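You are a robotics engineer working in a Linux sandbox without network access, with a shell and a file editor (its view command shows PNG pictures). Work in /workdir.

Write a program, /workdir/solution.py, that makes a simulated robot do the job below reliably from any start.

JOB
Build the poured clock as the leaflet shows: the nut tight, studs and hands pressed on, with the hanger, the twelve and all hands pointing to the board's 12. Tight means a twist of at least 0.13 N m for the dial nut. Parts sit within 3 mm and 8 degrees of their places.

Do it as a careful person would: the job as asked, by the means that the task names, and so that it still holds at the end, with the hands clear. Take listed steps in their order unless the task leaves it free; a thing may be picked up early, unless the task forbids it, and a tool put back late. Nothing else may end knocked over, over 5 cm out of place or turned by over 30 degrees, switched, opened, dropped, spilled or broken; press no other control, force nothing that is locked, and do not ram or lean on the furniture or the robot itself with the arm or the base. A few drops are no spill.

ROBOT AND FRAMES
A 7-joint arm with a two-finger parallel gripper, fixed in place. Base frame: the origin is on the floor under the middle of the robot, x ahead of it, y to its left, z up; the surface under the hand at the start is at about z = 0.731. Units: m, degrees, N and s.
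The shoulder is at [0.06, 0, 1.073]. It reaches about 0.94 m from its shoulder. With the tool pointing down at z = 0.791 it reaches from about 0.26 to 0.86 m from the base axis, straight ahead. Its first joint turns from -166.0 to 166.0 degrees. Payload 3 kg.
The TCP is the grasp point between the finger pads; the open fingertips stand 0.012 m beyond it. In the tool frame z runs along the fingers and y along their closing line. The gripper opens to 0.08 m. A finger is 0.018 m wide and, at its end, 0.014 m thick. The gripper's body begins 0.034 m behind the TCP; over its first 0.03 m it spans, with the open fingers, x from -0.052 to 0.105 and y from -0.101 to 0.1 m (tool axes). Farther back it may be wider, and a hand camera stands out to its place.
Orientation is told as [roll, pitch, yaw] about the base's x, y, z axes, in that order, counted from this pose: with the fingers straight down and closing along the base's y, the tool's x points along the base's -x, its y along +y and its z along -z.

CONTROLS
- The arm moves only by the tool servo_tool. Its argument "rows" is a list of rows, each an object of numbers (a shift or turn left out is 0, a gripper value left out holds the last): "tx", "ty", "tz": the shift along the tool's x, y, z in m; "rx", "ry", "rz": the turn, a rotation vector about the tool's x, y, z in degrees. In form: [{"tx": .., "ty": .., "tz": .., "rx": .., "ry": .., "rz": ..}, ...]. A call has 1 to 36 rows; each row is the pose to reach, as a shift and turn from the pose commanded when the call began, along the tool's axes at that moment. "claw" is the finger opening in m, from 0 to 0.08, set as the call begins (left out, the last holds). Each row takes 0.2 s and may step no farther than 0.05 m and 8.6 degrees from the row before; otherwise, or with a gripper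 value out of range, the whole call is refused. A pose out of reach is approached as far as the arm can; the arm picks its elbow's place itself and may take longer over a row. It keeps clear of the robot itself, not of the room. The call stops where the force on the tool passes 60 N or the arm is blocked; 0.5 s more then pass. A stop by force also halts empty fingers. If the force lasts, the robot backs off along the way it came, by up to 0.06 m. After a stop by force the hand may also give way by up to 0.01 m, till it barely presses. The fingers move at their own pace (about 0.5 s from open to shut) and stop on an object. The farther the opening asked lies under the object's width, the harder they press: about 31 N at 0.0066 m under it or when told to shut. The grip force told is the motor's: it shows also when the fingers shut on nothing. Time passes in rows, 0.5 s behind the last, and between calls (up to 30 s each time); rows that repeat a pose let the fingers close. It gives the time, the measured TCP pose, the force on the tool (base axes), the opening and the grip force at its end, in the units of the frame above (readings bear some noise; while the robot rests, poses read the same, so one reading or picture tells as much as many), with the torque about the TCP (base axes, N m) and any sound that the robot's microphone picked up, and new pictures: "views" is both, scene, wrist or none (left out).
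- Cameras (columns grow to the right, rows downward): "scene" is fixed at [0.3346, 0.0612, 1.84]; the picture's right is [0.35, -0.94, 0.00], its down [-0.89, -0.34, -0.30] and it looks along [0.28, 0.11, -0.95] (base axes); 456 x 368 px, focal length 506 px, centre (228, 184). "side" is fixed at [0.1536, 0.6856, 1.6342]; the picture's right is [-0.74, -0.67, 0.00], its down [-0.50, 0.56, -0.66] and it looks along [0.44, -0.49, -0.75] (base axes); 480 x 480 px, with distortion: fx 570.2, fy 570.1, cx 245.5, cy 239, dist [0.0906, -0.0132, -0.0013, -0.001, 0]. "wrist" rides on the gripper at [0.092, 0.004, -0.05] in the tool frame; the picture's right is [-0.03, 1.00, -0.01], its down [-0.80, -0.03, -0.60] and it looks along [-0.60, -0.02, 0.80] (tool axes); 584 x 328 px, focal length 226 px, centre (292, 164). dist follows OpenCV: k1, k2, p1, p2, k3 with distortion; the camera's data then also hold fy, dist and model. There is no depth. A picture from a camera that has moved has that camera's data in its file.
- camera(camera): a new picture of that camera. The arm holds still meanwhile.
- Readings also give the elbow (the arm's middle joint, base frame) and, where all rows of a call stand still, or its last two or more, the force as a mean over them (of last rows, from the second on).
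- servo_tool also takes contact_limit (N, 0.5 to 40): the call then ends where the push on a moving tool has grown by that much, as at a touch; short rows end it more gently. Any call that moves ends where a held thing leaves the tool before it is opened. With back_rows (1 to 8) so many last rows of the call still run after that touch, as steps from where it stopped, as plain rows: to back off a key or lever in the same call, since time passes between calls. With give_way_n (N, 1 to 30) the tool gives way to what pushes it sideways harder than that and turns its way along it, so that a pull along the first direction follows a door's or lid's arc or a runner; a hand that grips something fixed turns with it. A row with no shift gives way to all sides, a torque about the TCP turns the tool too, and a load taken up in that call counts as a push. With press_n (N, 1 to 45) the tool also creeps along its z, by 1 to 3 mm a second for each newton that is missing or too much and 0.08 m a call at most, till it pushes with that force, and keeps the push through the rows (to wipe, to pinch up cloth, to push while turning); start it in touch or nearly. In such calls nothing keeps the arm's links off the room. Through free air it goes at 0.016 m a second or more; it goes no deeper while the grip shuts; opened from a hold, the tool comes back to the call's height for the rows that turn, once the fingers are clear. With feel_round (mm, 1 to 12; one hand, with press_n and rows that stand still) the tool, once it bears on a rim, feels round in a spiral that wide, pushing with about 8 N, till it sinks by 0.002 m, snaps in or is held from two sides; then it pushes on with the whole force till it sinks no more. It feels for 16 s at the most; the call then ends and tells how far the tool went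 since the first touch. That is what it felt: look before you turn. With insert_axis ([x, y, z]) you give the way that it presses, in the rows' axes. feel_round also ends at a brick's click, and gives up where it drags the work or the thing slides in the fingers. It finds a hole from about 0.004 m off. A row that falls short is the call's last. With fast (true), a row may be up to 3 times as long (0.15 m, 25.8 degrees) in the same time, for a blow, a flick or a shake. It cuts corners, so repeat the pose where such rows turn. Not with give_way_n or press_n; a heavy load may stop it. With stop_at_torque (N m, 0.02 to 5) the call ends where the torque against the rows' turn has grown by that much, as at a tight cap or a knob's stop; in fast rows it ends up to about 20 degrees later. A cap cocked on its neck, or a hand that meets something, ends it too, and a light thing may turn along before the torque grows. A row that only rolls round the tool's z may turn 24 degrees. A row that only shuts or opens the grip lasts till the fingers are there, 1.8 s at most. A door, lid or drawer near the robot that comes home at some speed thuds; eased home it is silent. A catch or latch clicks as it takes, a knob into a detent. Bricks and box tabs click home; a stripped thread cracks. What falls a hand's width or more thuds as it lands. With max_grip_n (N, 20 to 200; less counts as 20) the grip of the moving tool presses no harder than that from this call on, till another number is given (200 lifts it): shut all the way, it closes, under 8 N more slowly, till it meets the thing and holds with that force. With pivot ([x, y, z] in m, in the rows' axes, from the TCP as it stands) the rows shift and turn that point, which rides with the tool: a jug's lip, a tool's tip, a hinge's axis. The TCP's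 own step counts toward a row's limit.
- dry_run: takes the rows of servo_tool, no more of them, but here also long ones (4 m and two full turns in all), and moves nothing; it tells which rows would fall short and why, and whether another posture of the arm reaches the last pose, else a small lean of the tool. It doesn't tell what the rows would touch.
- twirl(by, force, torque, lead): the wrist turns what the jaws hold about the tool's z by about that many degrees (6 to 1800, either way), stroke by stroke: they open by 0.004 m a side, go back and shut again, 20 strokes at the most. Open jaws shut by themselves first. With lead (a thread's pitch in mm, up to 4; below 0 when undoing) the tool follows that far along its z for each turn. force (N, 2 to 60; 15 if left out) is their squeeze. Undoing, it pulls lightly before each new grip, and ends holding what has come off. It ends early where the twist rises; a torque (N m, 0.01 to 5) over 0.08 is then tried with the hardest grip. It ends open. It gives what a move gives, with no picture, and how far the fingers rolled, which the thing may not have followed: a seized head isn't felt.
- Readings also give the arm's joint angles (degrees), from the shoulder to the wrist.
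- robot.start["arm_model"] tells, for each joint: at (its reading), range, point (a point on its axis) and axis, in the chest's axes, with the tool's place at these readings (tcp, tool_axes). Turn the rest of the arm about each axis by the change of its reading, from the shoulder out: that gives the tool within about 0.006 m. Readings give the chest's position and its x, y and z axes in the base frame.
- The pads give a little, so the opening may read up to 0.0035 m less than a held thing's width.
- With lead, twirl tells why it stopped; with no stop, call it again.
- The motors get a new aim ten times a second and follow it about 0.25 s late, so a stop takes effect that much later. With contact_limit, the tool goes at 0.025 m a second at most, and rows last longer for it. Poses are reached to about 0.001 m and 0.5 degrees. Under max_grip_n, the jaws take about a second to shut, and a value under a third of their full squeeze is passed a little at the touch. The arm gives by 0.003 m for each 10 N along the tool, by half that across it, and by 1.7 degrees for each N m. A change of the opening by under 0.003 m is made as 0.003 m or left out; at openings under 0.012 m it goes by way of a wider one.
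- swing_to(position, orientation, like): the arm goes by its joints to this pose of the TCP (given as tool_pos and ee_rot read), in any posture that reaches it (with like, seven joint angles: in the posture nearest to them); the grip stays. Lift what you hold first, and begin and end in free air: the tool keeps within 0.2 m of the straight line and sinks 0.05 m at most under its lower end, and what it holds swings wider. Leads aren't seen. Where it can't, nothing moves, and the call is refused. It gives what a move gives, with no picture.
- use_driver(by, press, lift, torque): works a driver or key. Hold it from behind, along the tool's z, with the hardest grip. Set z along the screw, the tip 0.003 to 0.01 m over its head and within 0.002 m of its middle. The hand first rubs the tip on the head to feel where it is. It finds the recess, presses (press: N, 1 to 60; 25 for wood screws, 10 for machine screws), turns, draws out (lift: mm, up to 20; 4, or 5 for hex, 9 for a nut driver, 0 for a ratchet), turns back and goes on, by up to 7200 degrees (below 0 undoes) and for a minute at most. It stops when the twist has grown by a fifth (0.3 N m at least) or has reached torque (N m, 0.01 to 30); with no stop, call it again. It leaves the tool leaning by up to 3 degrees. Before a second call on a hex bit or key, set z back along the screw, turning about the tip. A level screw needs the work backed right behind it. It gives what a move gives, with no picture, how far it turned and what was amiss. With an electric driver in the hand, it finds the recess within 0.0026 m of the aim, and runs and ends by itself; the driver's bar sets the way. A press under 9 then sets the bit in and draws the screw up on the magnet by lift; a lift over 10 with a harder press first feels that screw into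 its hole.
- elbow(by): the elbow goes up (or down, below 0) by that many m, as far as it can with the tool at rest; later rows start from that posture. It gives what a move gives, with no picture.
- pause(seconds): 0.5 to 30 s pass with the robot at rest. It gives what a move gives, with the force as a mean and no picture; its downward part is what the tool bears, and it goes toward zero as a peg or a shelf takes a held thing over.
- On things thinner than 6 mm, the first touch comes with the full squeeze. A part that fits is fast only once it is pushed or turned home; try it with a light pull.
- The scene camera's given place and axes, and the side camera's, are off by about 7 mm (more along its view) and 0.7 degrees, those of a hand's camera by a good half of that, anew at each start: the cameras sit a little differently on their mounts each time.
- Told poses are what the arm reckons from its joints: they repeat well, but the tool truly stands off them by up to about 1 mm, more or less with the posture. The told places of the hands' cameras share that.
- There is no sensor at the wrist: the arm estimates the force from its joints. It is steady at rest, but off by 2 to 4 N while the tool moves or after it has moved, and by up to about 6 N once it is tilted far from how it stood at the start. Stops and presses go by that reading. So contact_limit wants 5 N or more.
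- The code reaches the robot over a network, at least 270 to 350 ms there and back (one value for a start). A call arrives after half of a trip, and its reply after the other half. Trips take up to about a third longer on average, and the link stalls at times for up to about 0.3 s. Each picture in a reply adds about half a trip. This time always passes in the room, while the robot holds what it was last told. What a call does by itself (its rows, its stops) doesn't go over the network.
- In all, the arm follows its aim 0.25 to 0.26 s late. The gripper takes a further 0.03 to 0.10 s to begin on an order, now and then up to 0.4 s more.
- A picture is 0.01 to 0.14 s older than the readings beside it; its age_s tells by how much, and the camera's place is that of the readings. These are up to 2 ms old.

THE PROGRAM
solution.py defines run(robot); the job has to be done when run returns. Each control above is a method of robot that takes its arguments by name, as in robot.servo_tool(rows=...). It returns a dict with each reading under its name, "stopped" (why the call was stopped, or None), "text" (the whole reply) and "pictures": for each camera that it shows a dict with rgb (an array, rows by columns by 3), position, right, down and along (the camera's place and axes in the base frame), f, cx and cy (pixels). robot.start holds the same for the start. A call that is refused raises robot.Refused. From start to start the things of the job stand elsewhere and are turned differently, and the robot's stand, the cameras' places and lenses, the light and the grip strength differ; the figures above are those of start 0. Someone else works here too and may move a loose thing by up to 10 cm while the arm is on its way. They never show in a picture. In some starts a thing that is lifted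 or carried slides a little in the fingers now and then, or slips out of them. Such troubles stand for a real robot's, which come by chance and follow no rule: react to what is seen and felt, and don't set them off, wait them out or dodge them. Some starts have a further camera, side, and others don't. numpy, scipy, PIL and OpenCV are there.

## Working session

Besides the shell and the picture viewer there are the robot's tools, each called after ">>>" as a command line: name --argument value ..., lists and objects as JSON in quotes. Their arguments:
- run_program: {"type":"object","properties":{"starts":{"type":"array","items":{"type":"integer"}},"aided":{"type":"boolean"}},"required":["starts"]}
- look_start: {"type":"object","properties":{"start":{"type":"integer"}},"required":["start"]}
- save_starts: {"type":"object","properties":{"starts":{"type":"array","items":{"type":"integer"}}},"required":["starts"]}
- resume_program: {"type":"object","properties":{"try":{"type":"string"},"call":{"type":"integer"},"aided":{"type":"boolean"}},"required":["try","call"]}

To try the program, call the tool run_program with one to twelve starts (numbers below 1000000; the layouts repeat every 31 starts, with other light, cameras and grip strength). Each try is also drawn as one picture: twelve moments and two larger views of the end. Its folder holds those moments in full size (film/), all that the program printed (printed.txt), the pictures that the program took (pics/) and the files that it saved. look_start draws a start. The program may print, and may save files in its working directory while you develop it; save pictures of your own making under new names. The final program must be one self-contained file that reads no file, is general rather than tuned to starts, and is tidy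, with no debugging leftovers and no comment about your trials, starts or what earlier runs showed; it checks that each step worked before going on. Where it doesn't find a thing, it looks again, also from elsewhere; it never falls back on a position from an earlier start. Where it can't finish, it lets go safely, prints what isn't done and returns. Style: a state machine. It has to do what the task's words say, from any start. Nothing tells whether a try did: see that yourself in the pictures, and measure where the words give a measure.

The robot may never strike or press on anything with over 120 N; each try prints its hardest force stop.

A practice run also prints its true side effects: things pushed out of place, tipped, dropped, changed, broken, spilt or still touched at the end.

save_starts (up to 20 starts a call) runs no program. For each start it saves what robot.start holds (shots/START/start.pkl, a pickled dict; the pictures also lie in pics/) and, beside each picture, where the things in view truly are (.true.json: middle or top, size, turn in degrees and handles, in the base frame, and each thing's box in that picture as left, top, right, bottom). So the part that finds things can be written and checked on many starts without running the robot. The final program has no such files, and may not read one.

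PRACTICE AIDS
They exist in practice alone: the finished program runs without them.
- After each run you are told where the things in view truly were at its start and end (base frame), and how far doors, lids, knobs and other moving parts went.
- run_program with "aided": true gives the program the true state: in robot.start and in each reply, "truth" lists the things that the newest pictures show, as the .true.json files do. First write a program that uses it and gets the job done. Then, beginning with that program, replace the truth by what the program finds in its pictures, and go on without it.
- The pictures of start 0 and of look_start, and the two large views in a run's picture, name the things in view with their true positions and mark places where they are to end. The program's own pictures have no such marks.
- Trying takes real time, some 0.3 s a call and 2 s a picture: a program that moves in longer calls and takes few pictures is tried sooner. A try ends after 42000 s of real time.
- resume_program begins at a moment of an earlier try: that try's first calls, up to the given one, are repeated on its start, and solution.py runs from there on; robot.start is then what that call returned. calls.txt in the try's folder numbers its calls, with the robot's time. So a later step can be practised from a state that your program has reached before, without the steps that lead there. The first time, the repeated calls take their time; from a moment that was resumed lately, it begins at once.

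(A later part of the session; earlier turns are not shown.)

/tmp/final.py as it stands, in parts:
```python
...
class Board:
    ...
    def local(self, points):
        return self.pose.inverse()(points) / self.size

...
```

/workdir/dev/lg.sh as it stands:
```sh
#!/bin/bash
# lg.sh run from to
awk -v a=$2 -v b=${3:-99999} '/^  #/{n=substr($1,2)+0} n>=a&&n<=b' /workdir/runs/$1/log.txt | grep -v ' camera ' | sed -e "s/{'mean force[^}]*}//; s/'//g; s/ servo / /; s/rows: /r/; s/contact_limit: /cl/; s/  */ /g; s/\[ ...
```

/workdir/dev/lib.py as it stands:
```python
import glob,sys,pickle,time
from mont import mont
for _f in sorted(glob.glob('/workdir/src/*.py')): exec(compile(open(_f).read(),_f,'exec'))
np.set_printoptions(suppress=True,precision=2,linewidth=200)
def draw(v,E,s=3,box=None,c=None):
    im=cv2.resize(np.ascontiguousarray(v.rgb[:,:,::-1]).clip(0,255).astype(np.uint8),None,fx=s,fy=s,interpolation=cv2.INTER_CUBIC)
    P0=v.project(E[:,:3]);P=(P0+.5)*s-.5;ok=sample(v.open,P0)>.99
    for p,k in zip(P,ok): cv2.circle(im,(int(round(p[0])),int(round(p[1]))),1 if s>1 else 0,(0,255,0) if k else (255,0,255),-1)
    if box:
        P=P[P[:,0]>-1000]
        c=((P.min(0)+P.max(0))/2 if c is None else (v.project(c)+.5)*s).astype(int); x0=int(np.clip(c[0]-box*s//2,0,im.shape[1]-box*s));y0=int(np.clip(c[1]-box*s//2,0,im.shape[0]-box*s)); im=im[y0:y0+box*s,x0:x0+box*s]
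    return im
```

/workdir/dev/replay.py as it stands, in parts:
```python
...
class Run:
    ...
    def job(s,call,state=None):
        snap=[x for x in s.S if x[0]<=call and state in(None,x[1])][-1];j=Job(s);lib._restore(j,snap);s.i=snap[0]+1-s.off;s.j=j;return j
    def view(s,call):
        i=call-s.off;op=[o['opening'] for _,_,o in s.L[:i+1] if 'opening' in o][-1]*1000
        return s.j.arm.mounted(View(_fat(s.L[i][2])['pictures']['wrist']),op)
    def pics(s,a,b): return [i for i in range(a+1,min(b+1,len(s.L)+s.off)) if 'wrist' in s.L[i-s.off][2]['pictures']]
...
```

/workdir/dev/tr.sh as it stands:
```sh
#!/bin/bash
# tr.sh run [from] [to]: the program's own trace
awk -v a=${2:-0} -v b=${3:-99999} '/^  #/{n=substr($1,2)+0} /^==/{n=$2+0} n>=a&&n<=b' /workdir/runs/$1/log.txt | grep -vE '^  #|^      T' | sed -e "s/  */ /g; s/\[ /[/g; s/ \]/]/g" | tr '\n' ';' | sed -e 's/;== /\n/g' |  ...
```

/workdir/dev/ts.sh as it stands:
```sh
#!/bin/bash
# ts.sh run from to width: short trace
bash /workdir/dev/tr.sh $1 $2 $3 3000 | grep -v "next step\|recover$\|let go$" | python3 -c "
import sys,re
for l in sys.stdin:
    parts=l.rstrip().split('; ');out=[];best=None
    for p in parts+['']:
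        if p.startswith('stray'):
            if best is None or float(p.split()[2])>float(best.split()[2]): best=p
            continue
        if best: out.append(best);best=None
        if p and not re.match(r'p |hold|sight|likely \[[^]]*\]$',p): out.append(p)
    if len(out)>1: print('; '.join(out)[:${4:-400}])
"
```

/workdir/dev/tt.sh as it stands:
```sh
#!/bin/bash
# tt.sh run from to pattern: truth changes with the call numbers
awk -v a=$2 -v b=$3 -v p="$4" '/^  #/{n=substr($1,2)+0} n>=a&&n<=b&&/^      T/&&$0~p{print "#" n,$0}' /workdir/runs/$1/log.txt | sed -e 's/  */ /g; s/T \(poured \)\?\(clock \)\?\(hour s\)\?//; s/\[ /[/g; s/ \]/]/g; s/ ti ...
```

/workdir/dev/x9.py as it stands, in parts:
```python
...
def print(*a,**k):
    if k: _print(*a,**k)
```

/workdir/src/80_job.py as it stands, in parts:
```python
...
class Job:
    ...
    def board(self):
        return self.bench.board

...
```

>>> run_program --starts '[75,76,77,78,79,80,81,82,83,84,85,86]' --aided true

```text
start 75: the program ran to its end; ended at 870 s after 487 calls; force stops 0; side effects: none; picture: runs/067_start75/film.png
truly, at the start (base frame, m): clock hanger middle [0.628, 0.623, 0.758], turned -45.0 degrees; rubber washer middle [0.558, 0.551, 0.756], turned -45.0 degrees; poured clock face middle [0.874, 0.307, 0.794], turned -51.0 degrees; brass washer middle [0.517, 0.59, 0.756], turned 144.0 degrees; dial nut middle [0.509, 0.501, 0.754], turned 138.0 degrees; hour stud middle [0.707, 0.254, 0.754], turned 150.0 degrees; hour stud middle [0.738, 0.224, 0.754], turned -179.0 degrees; hour stud middle [0.769, 0.193, 0.754], turned 9.0 degrees; hour stud middle [0.8, 0.163, 0.754], turned -142.0 degrees; hour hand middle [0.421, 0.567, 0.756], turned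 143.0 degrees; minute hand middle [0.518, 0.672, 0.756], turned -26.0 degrees; second hand middle [0.426, 0.668, 0.757], turned -45.0 degrees; clock movement middle [0.676, 0.46, 0.811], turned -45.0 degrees; clock work board middle [0.663, 0.447, 0.765], turned -45.0 degrees
truly, at the end (base frame, m): clock hanger middle [0.688, 0.474, 0.795], turned -41.0 degrees; rubber washer middle [0.676, 0.459, 0.804], turned -63.0 degrees; poured clock face middle [0.676, 0.459, 0.808], turned -46.0 degrees; brass washer middle [0.676, 0.459, 0.811], turned 138.0 degrees; dial nut middle [0.676, 0.46, 0.815], turned -8.0 degrees; hour stud middle [0.723, 0.505, 0.813], turned -62.0 degrees; hour stud middle [0.722, 0.412, 0.813], turned -173.0 degrees; hour stud middle [0.629, 0.414, 0.813], turned 11.0 degrees; hour stud middle [0.63, 0.507, 0.813], turned -143.0 degrees; hour hand middle [0.685, 0.469, 0.823], turned -45.0 degrees; minute hand middle [0.695, 0.478, 0.829], turned -45.0 degrees; second hand middle [0.696, 0.48, 0.837], turned -45.0 degrees; clock movement middle [0.676, 0.46, 0.812], turned -45.0 degrees; clock work board middle [0.663, 0.447, 0.765], turned -45.0 degrees; clock leaflet middle [0.845, 0.632, 0.858], turned -45.0 degrees
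hanger: done
rubber washer: done
face: done
brass washer: done
dial nut: done
stud at 12: done
stud at 6: done
stud at 3: done
stud at 9: done
hour hand: done
minute hand: done
second hand: done
The clock is built.

start 76: the program ran to its end; ended at 981 s after 525 calls; force stops 0; side effects: none; picture: runs/067_start76/film.png
truly, at the start (base frame, m): clock hanger middle [0.496, 0.672, 0.764], turned -37.0 degrees; rubber washer middle [0.43, 0.586, 0.762], turned -37.0 degrees; poured clock face middle [0.806, 0.362, 0.803], turned 148.0 degrees; brass washer middle [0.383, 0.622, 0.762], turned -57.0 degrees; dial nut middle [0.386, 0.526, 0.76], turned -45.0 degrees; hour stud middle [0.63, 0.289, 0.76], turned 34.0 degrees; hour stud middle [0.667, 0.261, 0.76], turned 130.0 degrees; hour stud middle [0.704, 0.233, 0.76], turned 180.0 degrees; hour stud middle [0.742, 0.204, 0.76], turned -110.0 degrees; hour hand middle [0.285, 0.59, 0.762], turned -24.0 degrees; minute hand middle [0.37, 0.704, 0.762], turned -37.0 degrees; second hand middle [0.274, 0.692, 0.764], turned -37.0 degrees
truly, at the end (base frame, m): poured clock face middle [0.569, 0.504, 0.818], turned -36.0 degrees; brass washer middle [0.569, 0.504, 0.822], turned -57.0 degrees; dial nut middle [0.569, 0.504, 0.826], turned -176.0 degrees; hour stud middle [0.611, 0.561, 0.824], turned 33.0 degrees; hour stud middle [0.626, 0.462, 0.824], turned 130.0 degrees; hour stud middle [0.527, 0.447, 0.824], turned 179.0 degrees; hour stud middle [0.512, 0.546, 0.824], turned -111.0 degrees; hour hand middle [0.577, 0.515, 0.834], turned -37.0 degrees; minute hand middle [0.585, 0.527, 0.841], turned -36.0 degrees; second hand middle [0.588, 0.527, 0.849], turned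 -39.0 degrees; clock movement middle [0.569, 0.504, 0.822], turned -37.0 degrees; clock work board middle [0.557, 0.489, 0.772], turned -37.0 degrees; clock leaflet middle [0.734, 0.698, 0.862], turned -37.0 degrees
hanger: done
rubber washer: done
face: done
brass washer: done
dial nut: done
stud at 12: done
stud at 6: done
stud at 3: done
stud at 9: done
hour hand, carry: a move was stopped in row 6: the held thing left the tool; the commanded pose is now the measured one
hour hand: done
minute hand: done
second hand: done
The clock is built.

start 77: the program ran to its end; ended at 919 s after 508 calls; force stops 0; side effects: none; picture: runs/067_start77/film.png
truly, at the start (base frame, m): clock hanger middle [0.617, 0.583, 0.763], turned -37.0 degrees; rubber washer middle [0.554, 0.5, 0.761], turned -37.0 degrees; poured clock face middle [0.906, 0.292, 0.8], turned 117.0 degrees; brass washer middle [0.507, 0.535, 0.76], turned 161.0 degrees; dial nut middle [0.512, 0.445, 0.759], turned -39.0 degrees; hour stud middle [0.745, 0.217, 0.758], turned -134.0 degrees; hour stud middle [0.781, 0.19, 0.758], turned -173.0 degrees; hour stud middle [0.817, 0.163, 0.758], turned 7.0 degrees; hour stud middle [0.852, 0.135, 0.758], turned -146.0 degrees; hour hand middle [0.412, 0.502, 0.761], turned 154.0 degrees; minute hand middle [0.497, 0.614, 0.761], turned -37.0 degrees; second hand middle [0.404, 0.603, 0.762], turned -37.0 degrees
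truly, at the end (base frame, m): clock hanger middle [0.696, 0.438, 0.801], turned -34.0 degrees; rubber washer middle [0.686, 0.423, 0.81], turned -56.0 degrees; poured clock face middle [0.686, 0.423, 0.814], turned -38.0 degrees; brass washer middle [0.686, 0.424, 0.817], turned 156.0 degrees; dial nut middle [0.686, 0.423, 0.821], turned -162.0 degrees; hour stud middle [0.728, 0.477, 0.819], turned 2.0 degrees; hour stud middle [0.739, 0.381, 0.819], turned -173.0 degrees; hour stud middle [0.644, 0.37, 0.819], turned 8.0 degrees; hour stud middle [0.633, 0.465, 0.819], turned 108.0 degrees; hour hand middle [0.695, 0.434, 0.829], turned -38.0 degrees; minute hand middle [0.703, 0.444, 0.836], turned -37.0 degrees; second hand middle [0.703, 0.446, 0.844], turned -36.0 degrees; clock movement middle [0.686, 0.423, 0.818], turned -37.0 degrees; clock work board middle [0.675, 0.408, 0.77], turned -37.0 degrees; clock leaflet middle [0.815, 0.636, 0.862], turned -37.0 degrees
hanger: done
rubber washer: done
face: done
brass washer: done
dial nut: done
stud at 12: done
stud at 6: done
stud at 3: done
stud at 9: done
hour hand: done
minute hand: done
second hand: done
The clock is built.

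start 78: the program ran to its end; ended at 1011 s after 549 calls; force stops 0; side effects: none; picture: runs/067_start78/film.png
truly, at the start (base frame, m): clock hanger middle [0.19, 0.771, 0.768], turned -8.0 degrees; rubber washer middle [0.177, 0.67, 0.766], turned -8.0 degrees; poured clock face middle [0.585, 0.66, 0.804], turned 153.0 degrees; brass washer middle [0.121, 0.678, 0.766], turned 159.0 degrees; dial nut middle [0.166, 0.6, 0.764], turned 6.0 degrees; hour stud middle [0.478, 0.521, 0.764], turned 98.0 degrees; hour stud middle [0.521, 0.515, 0.764], turned 21.0 degrees; hour stud middle [0.565, 0.509, 0.764], turned 175.0 degrees; hour stud middle [0.608, 0.503, 0.764], turned 1.0 degrees; hour hand middle [0.052, 0.605, 0.766], turned -18.0 degrees; minute hand middle [0.071, 0.74, 0.766], turned -24.0 degrees; second hand middle [-0.001, 0.685, 0.767], turned -8.0 degrees
truly, at the end (base frame, m): clock hanger middle [0.333, 0.686, 0.805], turned -14.0 degrees; rubber washer middle [0.328, 0.669, 0.814], turned -31.0 degrees; poured clock face middle [0.328, 0.669, 0.818], turned -10.0 degrees; brass washer middle [0.328, 0.669, 0.822], turned 153.0 degrees; dial nut middle [0.328, 0.668, 0.826], turned 7.0 degrees; hour stud middle [0.34, 0.734, 0.824], turned 94.0 degrees; hour stud middle [0.394, 0.657, 0.824], turned 19.0 degrees; hour stud middle [0.317, 0.603, 0.824], turned 176.0 degrees; hour stud middle [0.263, 0.68, 0.824], turned 2.0 degrees; hour hand middle [0.33, 0.681, 0.833], turned -7.0 degrees; minute hand middle [0.331, 0.694, 0.84], turned -8.0 degrees; second hand middle [0.332, 0.696, 0.848], turned -8.0 degrees; clock movement middle [0.328, 0.668, 0.822], turned -8.0 degrees; clock work board middle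 [0.325, 0.65, 0.775], turned -8.0 degrees; clock leaflet middle [0.368, 0.908, 0.868], turned -8.0 degrees
hanger: done
rubber washer: done
face: done
brass washer: done
dial nut: done
stud at 12: done
stud at 6: done
stud at 3: done
stud at 9: done
hour hand: done
minute hand: done
second hand: done
The clock is built.

start 79: the program ran to its end; ended at 924 s after 516 calls; force stops 0; side effects: none; picture: runs/067_start79/film.png
truly, at the start (base frame, m): clock hanger middle [0.759, 0.332, 0.762], turned -54.0 degrees; rubber washer middle [0.673, 0.27, 0.76], turned -54.0 degrees; poured clock face middle [0.961, -0.037, 0.8], turned -57.0 degrees; brass washer middle [0.639, 0.317, 0.76], turned 132.0 degrees; dial nut middle [0.615, 0.226, 0.758], turned -64.0 degrees; hour stud middle [0.776, -0.063, 0.758], turned -67.0 degrees; hour stud middle [0.803, -0.1, 0.758], turned -50.0 degrees; hour stud middle [0.829, -0.137, 0.758], turned -180.0 degrees; hour stud middle [0.856, -0.174, 0.758], turned -155.0 degrees; hour hand middle [0.535, 0.318, 0.76], turned 106.0 degrees; minute hand middle [0.651, 0.398, 0.76], turned -54.0 degrees; second hand middle [0.557, 0.414, 0.761], turned -54.0 degrees
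truly, at the end (base frame, m): clock hanger middle [0.796, 0.165, 0.801], turned -59.0 degrees; rubber washer middle [0.78, 0.156, 0.81], turned -76.0 degrees; poured clock face middle [0.78, 0.156, 0.814], turned -58.0 degrees; brass washer middle [0.78, 0.155, 0.818], turned 123.0 degrees; dial nut middle [0.78, 0.155, 0.822], turned -174.0 degrees; hour stud middle [0.839, 0.192, 0.82], turned 23.0 degrees; hour stud middle [0.816, 0.097, 0.82], turned -48.0 degrees; hour stud middle [0.722, 0.12, 0.82], turned 180.0 degrees; hour stud middle [0.744, 0.215, 0.82], turned 97.0 degrees; hour hand middle [0.791, 0.163, 0.83], turned -54.0 degrees; minute hand middle [0.802, 0.171, 0.836], turned -54.0 degrees; second hand middle [0.804, 0.173, 0.845], turned -54.0 degrees; clock movement middle [0.78, 0.155, 0.818], turned -54.0 degrees; clock work board middle [0.764, 0.143, 0.77], turned -54.0 degrees; clock leaflet middle [0.976, 0.297, 0.861], turned -54.0 degrees
hanger: done
rubber washer: done
face: done
brass washer: done
dial nut: done
stud at 12: done
stud at 6: done
stud at 3: done
stud at 9: done
hour hand: done
minute hand: done
second hand: done
The clock is built.

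start 80: the program ran to its end; ended at 1452 s after 769 calls; force stops 0; side effects: none; picture: runs/067_start80/film.png
truly, at the start (base frame, m): clock hanger middle [0.759, 0.009, 0.754], turned -89.0 degrees; rubber washer middle [0.659, 0.007, 0.752], turned -89.0 degrees; poured clock face middle [0.712, -0.387, 0.79], turned 105.0 degrees; brass washer middle [0.659, 0.062, 0.752], turned 84.0 degrees; dial nut middle [0.588, 0.006, 0.75], turned 86.0 degrees; hour stud middle [0.557, -0.309, 0.75], turned -129.0 degrees; hour stud middle [0.557, -0.352, 0.75], turned 117.0 degrees; hour stud middle [0.558, -0.395, 0.75], turned 163.0 degrees; hour stud middle [0.559, -0.439, 0.75], turned 116.0 degrees; hour hand middle [0.578, 0.115, 0.752], turned 82.0 degrees; minute hand middle [0.71, 0.121, 0.752], turned -68.0 degrees; second hand middle [0.647, 0.183, 0.753], turned -89.0 degrees
truly, at the end (base frame, m): poured clock face middle [0.677, -0.14, 0.804], turned -88.0 degrees; brass washer middle [0.676, -0.14, 0.807], turned 83.0 degrees; dial nut middle [0.677, -0.14, 0.811], turned 147.0 degrees; hour stud middle [0.742, -0.138, 0.809], turned -126.0 degrees; hour stud middle [0.679, -0.206, 0.809], turned 120.0 degrees; hour stud middle [0.611, -0.142, 0.809], turned 165.0 degrees; hour stud middle [0.675, -0.074, 0.809], turned 120.0 degrees; hour hand middle [0.69, -0.139, 0.819], turned -89.0 degrees; minute hand middle [0.703, -0.139, 0.825], turned -89.0 degrees; second hand middle [0.705, -0.139, 0.833], turned -89.0 degrees; clock movement middle [0.677, -0.14, 0.808], turned -89.0 degrees; clock work board middle [0.659, -0.14, 0.761], turned -89.0 degrees; clock leaflet middle [0.92, -0.137, 0.854], turned -89.0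 degrees
hanger: done
rubber washer: done
face: done
brass washer, find: it is nowhere to be seen
brass washer, find: it is nowhere to be seen
brass washer, find: it is nowhere to be seen
brass washer, find: it is nowhere to be seen
brass washer, find: it is nowhere to be seen
brass washer, find: it is nowhere to be seen
brass washer, find: it is nowhere to be seen
brass washer: done
dial nut: done
stud at 12: done
stud at 6: done
stud at 3: done
stud at 9: done
hour hand: done
minute hand: done
second hand: done
The clock is built.

start 81: the program ran to its end; ended at 1038 s after 583 calls; force stops 0; side effects: none; picture: runs/067_start81/film.png
truly, at the start (base frame, m): clock hanger middle [0.721, 0.455, 0.771], turned -55.0 degrees; rubber washer middle [0.637, 0.396, 0.77], turned -55.0 degrees; poured clock face middle [0.906, 0.091, 0.808], turned -42.0 degrees; brass washer middle [0.605, 0.442, 0.769], turned 126.0 degrees; dial nut middle [0.579, 0.356, 0.768], turned 118.0 degrees; hour stud middle [0.733, 0.072, 0.767], turned 35.0 degrees; hour stud middle [0.759, 0.036, 0.767], turned -153.0 degrees; hour stud middle [0.784, 0.0, 0.767], turned 139.0 degrees; hour stud middle [0.81, -0.036, 0.767], turned -65.0 degrees; hour hand middle [0.508, 0.44, 0.769], turned 99.0 degrees; minute hand middle [0.617, 0.52, 0.769], turned -55.0 degrees; second hand middle [0.526, 0.537, 0.771], turned -55.0 degrees
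truly, at the end (base frame, m): poured clock face middle [0.741, 0.285, 0.822], turned -56.0 degrees; dial nut middle [0.741, 0.285, 0.829], turned 94.0 degrees; hour stud middle [0.796, 0.322, 0.828], turned 141.0 degrees; hour stud middle [0.778, 0.229, 0.828], turned -153.0 degrees; hour stud middle [0.686, 0.247, 0.828], turned 138.0 degrees; hour stud middle [0.704, 0.34, 0.828], turned -65.0 degrees; hour hand middle [0.75, 0.294, 0.837], turned -46.0 degrees; minute hand middle [0.618, 0.52, 0.769], turned -55.0 degrees; second hand middle [0.528, 0.537, 0.771], turned -55.0 degrees; clock work board middle [0.726, 0.274, 0.779], turned -55.0 degrees; clock leaflet middle [0.936, 0.423, 0.871], turned -55.0 degrees
hanger: done
rubber washer: done
face: done
brass washer: done
dial nut: done
stud at 12: done
stud at 6: done
stud at 3: done
stud at 9: done
Not done: hour hand, minute hand, second hand

start 82: the program ran to its end; ended at 832 s after 475 calls; force stops 0; side effects: none; picture: runs/067_start82/film.png
truly, at the start (base frame, m): clock hanger middle [0.739, 0.441, 0.767], turned -57.0 degrees; rubber washer middle [0.653, 0.386, 0.766], turned -57.0 degrees; poured clock face middle [0.908, 0.073, 0.804], turned -68.0 degrees; brass washer middle [0.622, 0.434, 0.765], turned 139.0 degrees; dial nut middle [0.593, 0.348, 0.764], turned -54.0 degrees; hour stud middle [0.734, 0.059, 0.763], turned -41.0 degrees; hour stud middle [0.758, 0.022, 0.763], turned 14.0 degrees; hour stud middle [0.782, -0.015, 0.763], turned 39.0 degrees; hour stud middle [0.805, -0.052, 0.763], turned 159.0 degrees; hour hand middle [0.527, 0.442, 0.765], turned -55.0 degrees; minute hand middle [0.639, 0.51, 0.765], turned -57.0 degrees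; second hand middle [0.55, 0.531, 0.767], turned -57.0 degrees
truly, at the end (base frame, m): clock hanger middle [0.764, 0.279, 0.805], turned -57.0 degrees; rubber washer middle [0.749, 0.269, 0.814], turned -74.0 degrees; poured clock face middle [0.75, 0.269, 0.818], turned -58.0 degrees; brass washer middle [0.75, 0.269, 0.821], turned 129.0 degrees; dial nut middle [0.75, 0.269, 0.825], turned -148.0 degrees; hour stud middle [0.806, 0.305, 0.823], turned 80.0 degrees; hour stud middle [0.785, 0.213, 0.823], turned 14.0 degrees; hour stud middle [0.693, 0.233, 0.823], turned 40.0 degrees; hour stud middle [0.714, 0.325, 0.823], turned 160.0 degrees; hour hand middle [0.761, 0.276, 0.833], turned -57.0 degrees; minute hand middle [0.772, 0.283, 0.839], turned -57.0 degrees; second hand middle [0.773, 0.284, 0.847], turned -57.0 degrees; clock movement middle [0.75, 0.269, 0.822], turned -57.0 degrees; clock work board middle [0.734, 0.259, 0.775], turned -57.0 degrees; clock leaflet middle [0.953, 0.399, 0.867], turned -57.0 degrees
hanger: done
rubber washer: done
face: done
brass washer: done
dial nut: done
stud at 12: done
stud at 6: done
stud at 3: done
stud at 9: done
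hour hand: done
minute hand: done
second hand: done
The clock is built.

start 83: the program ran to its end; ended at 1703 s after 630 calls; force stops 0; side effects: none; picture: runs/067_start83/film.png
truly, at the start (base frame, m): clock hanger middle [0.783, 0.103, 0.768], turned -79.0 degrees; rubber washer middle [0.679, 0.083, 0.766], turned -79.0 degrees; poured clock face middle [0.81, -0.322, 0.806], turned -73.0 degrees; brass washer middle [0.666, 0.141, 0.766], turned 117.0 degrees; dial nut middle [0.606, 0.071, 0.764], turned 101.0 degrees; hour stud middle [0.632, -0.263, 0.764], turned 36.0 degrees; hour stud middle [0.64, -0.307, 0.764], turned 87.0 degrees; hour stud middle [0.649, -0.352, 0.764], turned 109.0 degrees; hour stud middle [0.658, -0.397, 0.764], turned 139.0 degrees; hour hand middle [0.573, 0.183, 0.766], turned 77.0 degrees; minute hand middle [0.712, 0.208, 0.766], turned -79.0 degrees; second hand middle [0.634, 0.263, 0.767], turned -79.0 degrees; clock movement middle [0.727, -0.066, 0.824], turned -79.0 degrees; clock work board middle [0.708, -0.069, 0.775], turned -79.0 degrees
truly, at the end (base frame, m): clock hanger middle [0.783, 0.103, 0.768], turned -79.0 degrees; rubber washer middle [0.679, 0.083, 0.766], turned -79.0 degrees; poured clock face middle [0.81, -0.322, 0.806], turned -73.0 degrees; brass washer middle [0.666, 0.141, 0.766], turned 117.0 degrees; dial nut middle [0.606, 0.071, 0.764], turned 101.0 degrees; hour stud middle [0.632, -0.263, 0.764], turned 36.0 degrees; hour stud middle [0.64, -0.307, 0.764], turned 87.0 degrees; hour stud middle [0.649, -0.352, 0.764], turned 109.0 degrees; hour stud middle [0.658, -0.397, 0.764], turned 139.0 degrees; hour hand middle [0.573, 0.183, 0.766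], turned 77.0 degrees; minute hand middle [0.712, 0.208, 0.766], turned -79.0 degrees; second hand middle [0.634, 0.263, 0.767], turned -79.0 degrees
hanger, find: it is nowhere to be seen
hanger, find: it is nowhere to be seen
hanger, find: it is nowhere to be seen
hanger, find: it is nowhere to be seen
hanger, find: it is nowhere to be seen
hanger, find: it is nowhere to be seen
hanger, find: it is nowhere to be seen
hanger, find: it is nowhere to be seen
hanger, find: it is nowhere to be seen
hanger, find: it is nowhere to be seen
Not done: hanger, rubber washer, face, brass washer, dial nut, stud at 12, stud at 6, stud at 3, stud at 9, hour hand, minute hand, second hand

start 84: the program ran to its end; ended at 772 s after 450 calls; force stops 0; side effects: none; picture: runs/067_start84/film.png
truly, at the start (base frame, m): clock hanger middle [0.691, 0.399, 0.761], turned -60.0 degrees; rubber washer middle [0.598, 0.344, 0.759], turned -60.0 degrees; poured clock face middle [0.854, -0.004, 0.8], turned 98.0 degrees; brass washer middle [0.567, 0.396, 0.759], turned -73.0 degrees; dial nut middle [0.535, 0.307, 0.757], turned 117.0 degrees; hour stud middle [0.67, -0.004, 0.757], turned -80.0 degrees; hour stud middle [0.694, -0.045, 0.757], turned 41.0 degrees; hour stud middle [0.718, -0.085, 0.757], turned 71.0 degrees; hour stud middle [0.741, -0.125, 0.757], turned 153.0 degrees; hour hand middle [0.462, 0.406, 0.759], turned 111.0 degrees; minute hand middle [0.589, 0.476, 0.759], turned -59.0 degrees; second hand middle [0.494, 0.502, 0.761], turned -60.0 degrees
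truly, at the end (base frame, m): clock hanger middle [0.712, 0.226, 0.801], turned -61.0 degrees; rubber washer middle [0.695, 0.216, 0.81], turned -48.0 degrees; poured clock face middle [0.695, 0.216, 0.815], turned -61.0 degrees; brass washer middle [0.695, 0.217, 0.818], turned -78.0 degrees; dial nut middle [0.695, 0.217, 0.822], turned -117.0 degrees; hour stud middle [0.757, 0.25, 0.82], turned -83.0 degrees; hour stud middle [0.729, 0.155, 0.82], turned 41.0 degrees; hour stud middle [0.633, 0.182, 0.82], turned 71.0 degrees; hour stud middle [0.661, 0.278, 0.82], turned 153.0 degrees; hour hand middle [0.707, 0.224, 0.831], turned -59.0 degrees; minute hand middle [0.719, 0.231, 0.838], turned -59.0 degrees; second hand middle [0.721, 0.232, 0.846], turned -60.0 degrees; clock movement middle [0.695, 0.217, 0.819], turned -60.0 degrees; clock work board middle [0.678, 0.207, 0.769], turned -60.0 degrees; clock leaflet middle [0.922, 0.334, 0.859], turned -60.0 degrees
hanger: done
rubber washer: done
face: done
brass washer: done
dial nut: done
stud at 12: done
stud at 6: done
stud at 3: done
stud at 9: done
hour hand: done
minute hand: done
second hand: done
The clock is built.

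start 85: the program ran to its end; ended at 9569 s after 1729 calls; force stops 0; side effects: none; picture: runs/067_start85/film.png
truly, at the start (base frame, m): clock hanger middle [0.223, 0.753, 0.759], turned -6.0 degrees; rubber washer middle [0.212, 0.649, 0.758], turned -6.0 degrees; poured clock face middle [0.628, 0.65, 0.797], turned 16.0 degrees; brass washer middle [0.155, 0.656, 0.757], turned -6.0 degrees; dial nut middle [0.204, 0.578, 0.756], turned 156.0 degrees; hour stud middle [0.523, 0.505, 0.755], turned -70.0 degrees; hour stud middle [0.568, 0.5, 0.755], turned -44.0 degrees; hour stud middle [0.612, 0.496, 0.755], turned 95.0 degrees; hour stud middle [0.657, 0.491, 0.755], turned 111.0 degrees; hour hand middle [0.091, 0.578, 0.758], turned 4.0 degrees; minute hand middle [0.028, 0.662, 0.758], turned 8.0 degrees; second hand middle [0.103, 0.717, 0.759], turned 11.0 degrees; clock movement middle [0.366, 0.652, 0.815], turned -6.0 degrees; clock work board middle [0.364, 0.633, 0.767], turned -6.0 degrees
truly, at the end (base frame, m): poured clock face middle [0.368, 0.654, 0.811], turned -9.0 degrees; brass washer middle [0.367, 0.654, 0.815], turned -13.0 degrees; dial nut middle [0.367, 0.654, 0.818], turned -25.0 degrees; hour stud middle [0.378, 0.721, 0.817], turned -67.0 degrees; hour stud middle [0.435, 0.643, 0.817], turned -45.0 degrees; hour stud middle [0.357, 0.587, 0.817], turned 97.0 degrees; hour stud middle [0.301, 0.665, 0.817], turned 113.0 degrees; hour hand middle [0.368, 0.667, 0.826], turned -6.0 degrees; minute hand middle [0.029, 0.663, 0.758], turned 8.0 degrees; second hand middle [0.104, 0.718, 0.759], turned 11.0 degrees; clock movement middle [0.367, 0.654, 0.815], turned -6.0 degrees
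hanger: done
rubber washer: done
face: done
brass washer: done
dial nut: done
stud at 12: done
stud at 6: done
stud at 3: done
stud at 9: done
hour hand: done
minute hand, drag out: it cannot be reached where it lies
minute hand, drag out: it cannot be reached where it lies
minute hand, drag out: it cannot be reached where it lies
minute hand, drag out: it cannot be reached where it lies
minute hand, drag out: it cannot be reached where it lies
minute hand, drag out: it cannot be reached where it lies
minute hand, drag out: it cannot be reached where it lies
minute hand, drag out: it cannot be reached where it lies
Not done: minute hand, second hand

start 86: the program ran to its end; ended at 1062 s after 550 calls; force stops 0; side effects: none; picture: runs/067_start86/film.png
truly, at the start (base frame, m): clock hanger middle [0.683, 0.501, 0.761], turned -51.0 degrees; rubber washer middle [0.601, 0.434, 0.759], turned -51.0 degrees; poured clock face middle [0.901, 0.136, 0.799], turned -49.0 degrees; brass washer middle [0.563, 0.479, 0.759], turned -64.0 degrees; dial nut middle [0.545, 0.387, 0.758], turned 139.0 degrees; hour stud middle [0.723, 0.107, 0.757], turned 13.0 degrees; hour stud middle [0.752, 0.072, 0.757], turned -124.0 degrees; hour stud middle [0.781, 0.037, 0.757], turned -110.0 degrees; hour stud middle [0.81, 0.001, 0.757], turned -38.0 degrees; hour hand middle [0.461, 0.469, 0.759], turned 111.0 degrees; minute hand middle [0.571, 0.56, 0.759], turned -51.0 degrees; second hand middle [0.477, 0.571, 0.761], turned -51.0 degrees
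truly, at the end (base frame, m): clock hanger middle [0.729, 0.338, 0.8], turned -52.0 degrees; rubber washer middle [0.715, 0.326, 0.809], turned -60.0 degrees; poured clock face middle [0.715, 0.326, 0.814], turned -51.0 degrees; brass washer middle [0.714, 0.326, 0.817], turned -96.0 degrees; dial nut middle [0.714, 0.326, 0.821], turned 67.0 degrees; hour stud middle [0.768, 0.37, 0.819], turned 11.0 degrees; hour stud middle [0.758, 0.273, 0.819], turned -125.0 degrees; hour stud middle [0.661, 0.283, 0.819], turned -109.0 degrees; hour stud middle [0.671, 0.38, 0.819], turned -37.0 degrees; hour hand middle [0.725, 0.335, 0.829], turned -50.0 degrees; minute hand middle [0.735, 0.343, 0.836], turned -50.0 degrees; second hand middle [0.737, 0.344, 0.844], turned -51.0 degrees; clock movement middle [0.714, 0.326, 0.818], turned -51.0 degrees; clock work board middle [0.699, 0.313, 0.769], turned -51.0 degrees; clock leaflet middle [0.902, 0.479, 0.86], turned -51.0 degrees
hanger: done
rubber washer: done
face: done
brass washer: done
dial nut: done
stud at 12: done
stud at 6: done
stud at 3: done
stud at 9: done
hour hand: done
minute hand: done
second hand: done
The clock is built.
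```

```bash
cd /workdir/dev; n=$(grep "hour hand : find" ../runs/067_start81/log.txt | head -1 | cut -d' ' -f2); bash ts.sh 067_start81 $n $((n+85)) 200; bash tt.sh 067_start81 $n 999 "hour hand" | cut -c1-900; echo; head -20 ../runs/067_start83/log.txt | grep -v "^  #\|  T "; grep "examine\|calibrated" ../runs/067_start83/log.txt | head -3;  bash ts.sh 067_start83 0 75 900; echo;  n=$(grep "brass washer : find" ../runs/067_start80/log.txt | head -1 | cut -d' ' -f2); bash ts.sh 067_start80 $n 440 330 | grep find; echo;  n=$(grep "minute hand : find" ../runs/067_start85/log.txt | head -1 | cut -d' ' -f2); bash ts.sh 067_start85 $n $((n+60)) 700
```

```text
 sight 0.84 [0.4 0.1] -1.05 0.8 [-0.2 -0.]; check 1.06 0.85 [-0.2 -0.2 0.5] -1.05
392 hour hand : find; examine 1.11 0.86 [-93.2 271.3 14.1] 153.67
394 hour hand : grip; grasp 0 1.5 0 0 -26 -180; before grip 0.84 [0. -0.1 0.3]
403 hour hand : carry; in hand 0.79 -0.0 0.34
410 hour hand : lower; lowered [-0.1 0.3 3.9] 3.87 [-0.1 -1.2 -0.3] ; felt [-0.4 -0.6 1.6] ; lowered [0. -0.5 1.6] 1.57 [-1.8 -1.2 10.8]
429 hour hand : check; check 0.95 0.83 [-0.2 -0.1 1.1] 9.35
434 hour hand : grip; grasp 0 1.5 0 0 9 0; before grip 0.83 [-0.2 -0. 0.1]
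446 hour hand : check; check 0.98 0.85 [-0.1 -0.1 1.] 8.41
450 hour hand : grip; grasp 0 1.5 0 0 8 0; before grip 0.85 [0. -0.1 0.]
463 hour hand : check; check 0.97 0.83 [-0.2 0. 0.9] 8.48
467 hour hand : grip; grasp 0 1.5 0 0 8 0; before grip 0.81 [0.2 0.1 0.]
#402 hour hand [-105.2 276.9 18.1] yaw 154;#404 hour hand [-105.8 276. 44.6] yaw 154;#405 hour hand [-34.4 93.4 134.9] yaw -82;#406 hour hand [14.8 -0.9 124.2] yaw -0;#407 hour hand [14.8 -0.9 125.3] yaw -0;#408 hour hand [15.4 -0. 118.9] yaw -0;#409 hour hand [15.6 -1.5 115.7] yaw -0;#410 hour hand [13.9 -0.3 113.6] yaw -0;#411 hour hand [14.8 -0.9 94.5] yaw -0;#412 hour hand [14.5 0.6 91.3] yaw 10 tilt 1;#415 hour hand [15.4 -0. 91.3] yaw 10 tilt 1;#418 hour hand [16. 0.9 91.3] yaw 10 tilt 1;#426 hour hand [16. 0.9 90.3] yaw 10 tilt 1;#427 hour hand [16. 0.9 90.3] yaw 10;#442 hour hand [15.1 1.5 90.3] yaw 10;#444 hour hand [15.4 -0. 90.3] yaw 6;#445 hour hand [15.1 1.5 90.3] yaw 9;#459 hour hand [16. 0.9 90.3] yaw 9;#461 hour hand [15.4 -0. 90.3] yaw 6;#462 hour hand [15.1 1.5 90.3] yaw 9;#475 hour hand [15.1 1.5 90.3] yaw 10;#477 hour hand [15.4 -0. 90.3] yaw 6;#478 hour hand [15.1 1.

== 0 hanger : survey
  board 0.85
  calibrated 0.94 0.97 [ 3.3 -0.9  3. ]
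  scene 1.0
  side 0.92
== 10 hanger : find
  calibrated 0.94 0.97 [ 3.3 -0.9  3. ]
  examine 0.66 0.72 [ 69.9 159.7  26.3] 0.13
  examine 0.65 0.79 [ 69.8 159.8  26.3] 0.03
== 0 hanger : survey; board 0.85; calibrated 0.94 0.97 [3.3 -0.9 3.]; scene 1.0; side 0.92
10 hanger : find; examine 0.66 0.72 [69.9 159.7 26.3] 0.13; likely [30 90 0] 0.59@127,-5 0.50@48,40; stray 0.49 0.41 [143.1 -5.6 -1.6] -179.79 2.35; likely [-0. 70. 0.] 0.45@15,137 0.45@-77,125 0.44@-1,183 0.43@86,103; likely [30 270 0] 0.53@6,273 0.51@-53,340 0.48@-17,192; likely [0. 0. 66.] 0.60@13,15 0.60@15,-15 0.55@-15,-13 0.52@-13,15 0.48@-27,-21 0.47@26,110 0.47@101,-73 0.47@-36,110; stray 0.63 0.43 [14.8 -15.6 65.7] 179.43 5.54; likely [-70. 0. 0.] 0.43@-180,104 0.42@-51,0 0.42@28,55; likely [-0. -70. 0.] 0.47@53,27 0.46@-18,-48 0.43@-63,43 0.41@23,-48 0.41@-110,-153 0.41@-56,28 0.40@-4,-62 0.40@32,-116; likely [-170 90 0] 0.48@-85,120 0.45@-179,128 0.44@-179,108 0.44@-179,85 0.44@-179,168 0.43@-177,68 0.43@-179,203; likely [30 -90 0] 0.58@127,-8 0.47@119,3 0.46@94,-12; stray 0.5 0.38 [142.8 -5.7 -1.1] -179.79 2.29; likely [-170 270 0] 0.49@-179,371 0.46@-71,270 0.46@-177,277 0.4
63 hanger : recover; board now 0.8 [-0. -0.1 0.] -0.01
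68 hanger : find; examine 0.65 0.79 [69.8 159.8 26.3] 0.03; likely [30 90 0] 0.60@127,-5 0.50@120,168 0.49@48,40;

103 brass washer : find; examine 1.15 0.67 [-18. 219.2 16.] 0.0; examine 1.16 0.37 [-96.6 160. 16.] 0.0; examine 0.53 0.46 [-22.1 163. 16.] 0.0; likely [30 450 0] 0.47@94,453 0.46@21,448 0.44@-7,450; likely [-170 450 0] 0.52@-137,450 0.43@-166,451; likely [30 -270 0] 0.42@161,-257; likely [30 -450 0] 0.41@68,-451; TROUBLE find i
146 brass washer : find; examine 1.15 0.67 [-18.3 219.5 16.] 0.0; examine 1.15 0.35 [-96.5 159.6 16.] 0.0; examine 0.53 0.46 [-22.1 162.8 16.] 0.0; likely [-170 90 0] 0.40@-228,52; likely [30 450 0] 0.48@21,450 0.47@94,450 0.44@-7,450; likely [-170 450 0] 0.50@-137,450 0.41@-166,451; likely [30 -270 0] 0.42@162,-257; likely [30 
189 brass washer : find; examine 1.14 0.65 [-18.3 219.6 16.] 0.0; examine 1.16 0.33 [-96.6 160.1 16.] 0.0; examine 0.5 0.46 [-22. 163.1 16.] 0.0; likely [30 450 0] 0.48@21,450 0.45@-7,450 0.44@94,451; likely [-170 450 0] 0.51@-135,450; likely [30 -270 0] 0.43@162,-255; likely [30 -450 0] 0.42@70,-446; likely [-170 -450 0] 0.40@-
232 brass washer : find; examine 1.15 0.63 [-18.3 219.7 16.] 0.0; examine 1.16 0.33 [-96.5 159.4 16.] 0.0; examine 0.53 0.37 [-22.2 162.8 16.] 0.0; likely [30 450 0] 0.47@21,450 0.46@94,451 0.44@-7,451; likely [-170 450 0] 0.51@-137,450; likely [30 -270 0] 0.44@161,-255; likely [30 -450 0] 0.41@70,-446; likely [-170 -450 0] 0.41
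275 brass washer : find; examine 1.14 0.61 [-18.1 219.7 16.] 0.0; examine 1.16 0.35 [-96.8 159.7 16.] 0.0; examine 0.52 0.41 [-22.7 161.3 16.] 0.0; likely [-170 90 0] 0.40@-228,52; likely [30 450 0] 0.47@20,450 0.45@94,451 0.44@-5,450; likely [-170 450 0] 0.50@-135,448; likely [30 -270 0] 0.41@162,-257; likely [30 -450 0] 0.41@7
318 brass washer : find; examine 1.15 0.63 [-18.6 219.7 16.] 0.0; examine 1.16 0.37 [-96.5 160. 16.] 0.0; examine 0.53 0.43 [-22.2 163.2 16.] 0.0; likely [30 450 0] 0.47@21,450 0.46@94,451 0.44@-7,450; likely [-170 450 0] 0.50@-135,450; likely [30 -450 0] 0.41@70,-446; likely [-170 -450 0] 0.42@-88,-451; TROUBLE find it is nowhe
361 brass washer : find; examine 1.15 0.61 [-18.5 219.5 16.] 0.0; examine 1.16 0.35 [-96.5 159.9 16.] 0.0; examine 0.5 0.48 [-21.9 163.1 16.] 0.0; likely [30 450 0] 0.47@20,450 0.45@94,451 0.44@-5,450; likely [-170 450 0] 0.51@-137,450 0.41@-166,451; likely [30 -270 0] 0.42@161,-255; likely [30 -450 0] 0.42@68,-451; likely [-170
404 brass washer : find; examine 1.15 0.7 [-18.5 219.4 16.] 0.0
428 dial nut : find; examine 1.16 0.73 [-95.6 160.2 12.] 0.0

 sight 0.83 [0.5 -0.1] -3.15 0.85 [0.2 0.3]; check 0.95 0.88 [-0.1 -0.2 0.6] -0.13
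417 minute hand : find; examine 0.33 0.37 [6.2 269.5 14.1] 17.8; examine 1.09 0.92 [-56.4 346.1 14.1] 14.4
421 minute hand : drag out; TROUBLE drag out it cannot be reached where it lies
421 minute hand : recover; board now 0.58 [-0.7 0.6 0.] -0.01
426 minute hand : find; stray 0.99 0.93 [-56.5 346.2 14.7] 14.46 0.52
431 minute hand : drag out; dragging 30 0 160.0
437 minute hand : find; stray 0.94 0.91 [-56.6 346.2 14.4] 14.53 1.78; likely [30 450 0] 0.53@28,359 0.53@3,355 0.52@12,357 0.41@37,362; likely [-170 450 0] 0.93@-42,338 0.66@-58,337 0.45@-36,354; stray 0.96 0.98 [-56.4 346.2 14.4] 14.4 0.25
459 minute hand : drag out; dragging 30 0 160.0
465 minute hand : find; stray 0.91 0.87 [-56.4 346.2 14.4] 14.59 1.45; likely [30 450 0] 0.54@11,357 0.53@26,362 0.50@1,355 0.44@36,363 0.44@-68,337; likely [-170 450 0] 0.95@-42,338 0.66@-60,337 0.46@-36,354 0.40@-69,333;
```

```bash
cd /workdir/dev; bash lg.sh 067_start81 440 447 150; grep camera ../runs/067_start83/log.txt | sed -n 6,8p; awk '/== 103 /,/== 146/' ../runs/067_start80/log.txt | grep camera | head -2; cat > t29.py <<'E'
from replay import *
ims=[]
for d,c,k in (('067_start83',10,0),('067_start80',103,0),('067_start85',417,1)):
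    r=Run(d);j=r.job(c);p=r.pics(c,c+9)[k];ims.append(r.view(p).rgb)
    ims[-1]=cv2.imdecode(r.L[p][2]['pictures']['wrist']['rgb'],1)
ims=[cv2.resize(i[40:280,172:412],None,fx=2,fy=2,interpolation=cv2.INTER_CUBIC) for i in ims[:2]]+[cv2.resize(ims[2][:,100:484],(562,480))]
cv2.imwrite('/workdir/v/a.png',np.hstack(ims)[...,::-1])
j=r.job(421,'grip');print(j.board.local(j.part.p))
for s in j.to_do: print(s.name,np.round(j.bench.solids[s][0]),np.round(j.bench.solids[s][-1]))
E
OMP_NUM_THREADS=1 python3 t29.py
```

```text
 #440 816s {r1} [1.2 -0.6 111.2] [0.4 0.2 8.4] F [-0.3, -0.9, 0.1] o 27.5 0.1 
 #441 818s {r4, cl6} [1.8 -0.3 101. ] [0.4 0.2 8.4] F [0.1, -0.9, -0.4] o 27.5 0.1 
 #442 819s {r1, claw: 0.0142} [1.8 -0.2 101.1] [0.4 0.2 8.4] F [0.1, -0.9, -0.4] o 13.4 50.9 
 T poured face [1.8 -0.8 74.4] yaw -0 tilt 0 z [71.2 77.5]
 T brass [1.2 -1.7 78.6] yaw 180 tilt 0 z [77.5 78.6]
 T dial nut [1.8 -0.8 81.8] yaw 150 tilt 0 z [78.6 85. ]
 T hour stud [1.2 -71.8 80.7] yaw -98 tilt 0 z [72.2 88.2]
 T hour hand [15.1 1.5 90.3] yaw 10 tilt 0 z [87.1 93.5]
 T movement [1.8 -0.8 78.6] yaw -0 tilt 0 z [52.1 105.1]
 #443 820s {r1, claw: 0.0} [1.8 -0.2 101.1] [0.4 0.2 8.4] F [0.2, -0.8, -0.4] o 13.4 58.3 
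 hold [0.1 -0.6 13.1] -1.11 58.3
== 443 hour hand : straighten
 #444 821s {r2} [1.6 -0.6 101.1] [0.3 0.2 -0.1] F [-0.7, -1.9, -0.3] o 13.4 57.7 
 T poured face [1.8 -0.8 74.4] yaw -1 tilt 0 z [71.2 77.5]
 T brass [1.2 -1.7 78.6] yaw 179 tilt 0 z [77.5 78.6]
 T dial nut [1.8 -0.8 81.8] yaw 149 tilt 0 z [78.6 85. ]
 T hour stud [-68.5 0.6 80.7] yaw -167 tilt 0 z [72.2 88.2]
 T hour hand [15.4 -0. 90.3] yaw 6 tilt 0 z [87.1 93.5]
 T movement [1.8 -0.8 78.6] yaw -1 tilt 0 z [52.1 105.1]
== 444 hour hand : let go
 #445 822s {r1, claw: 0.0234} [1.7 -0.6 101.1] [0.3 0.2 -0.6] F [-0.6, -1.3, -0.8] o 23.5 0.2 
 T hour hand [15.1 1.5 90.3] yaw 9 tilt 0 z [87.1 93.5]
 #446 824s {r4} [1.1 -1.3 148.7] [0.3 0.2 -0.6] F [0.2, -1.4, -1.1] o 23.5 0.1 
== 446 hour hand : check
 #447 825s {r1, claw: 0.06} [17.4 -0.1 154.9] [0.3 0.2 -0.6] F [0.6, -1.1, 0.6] o 60.5 0.1 
  #12 camera {'camera': 'wrist'} 
  #14 camera {'camera': 'wrist'} 
  #16 camera {'camera': 'wrist'} 
  #105 camera {'camera': 'wrist'} 
  #107 camera {'camera': 'wrist'} 
[-56.4  346.09  14.1 ]
minute hand [-56. 346.   0.   0.   7.  20.  11.] [ 11. 364.   0.   0.   5.  20.  11.]
second hand [-52. 350.   0.   0.   6.  22.  11.] [ 25. 350.   0.   0.   3.  22.  11.]
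```

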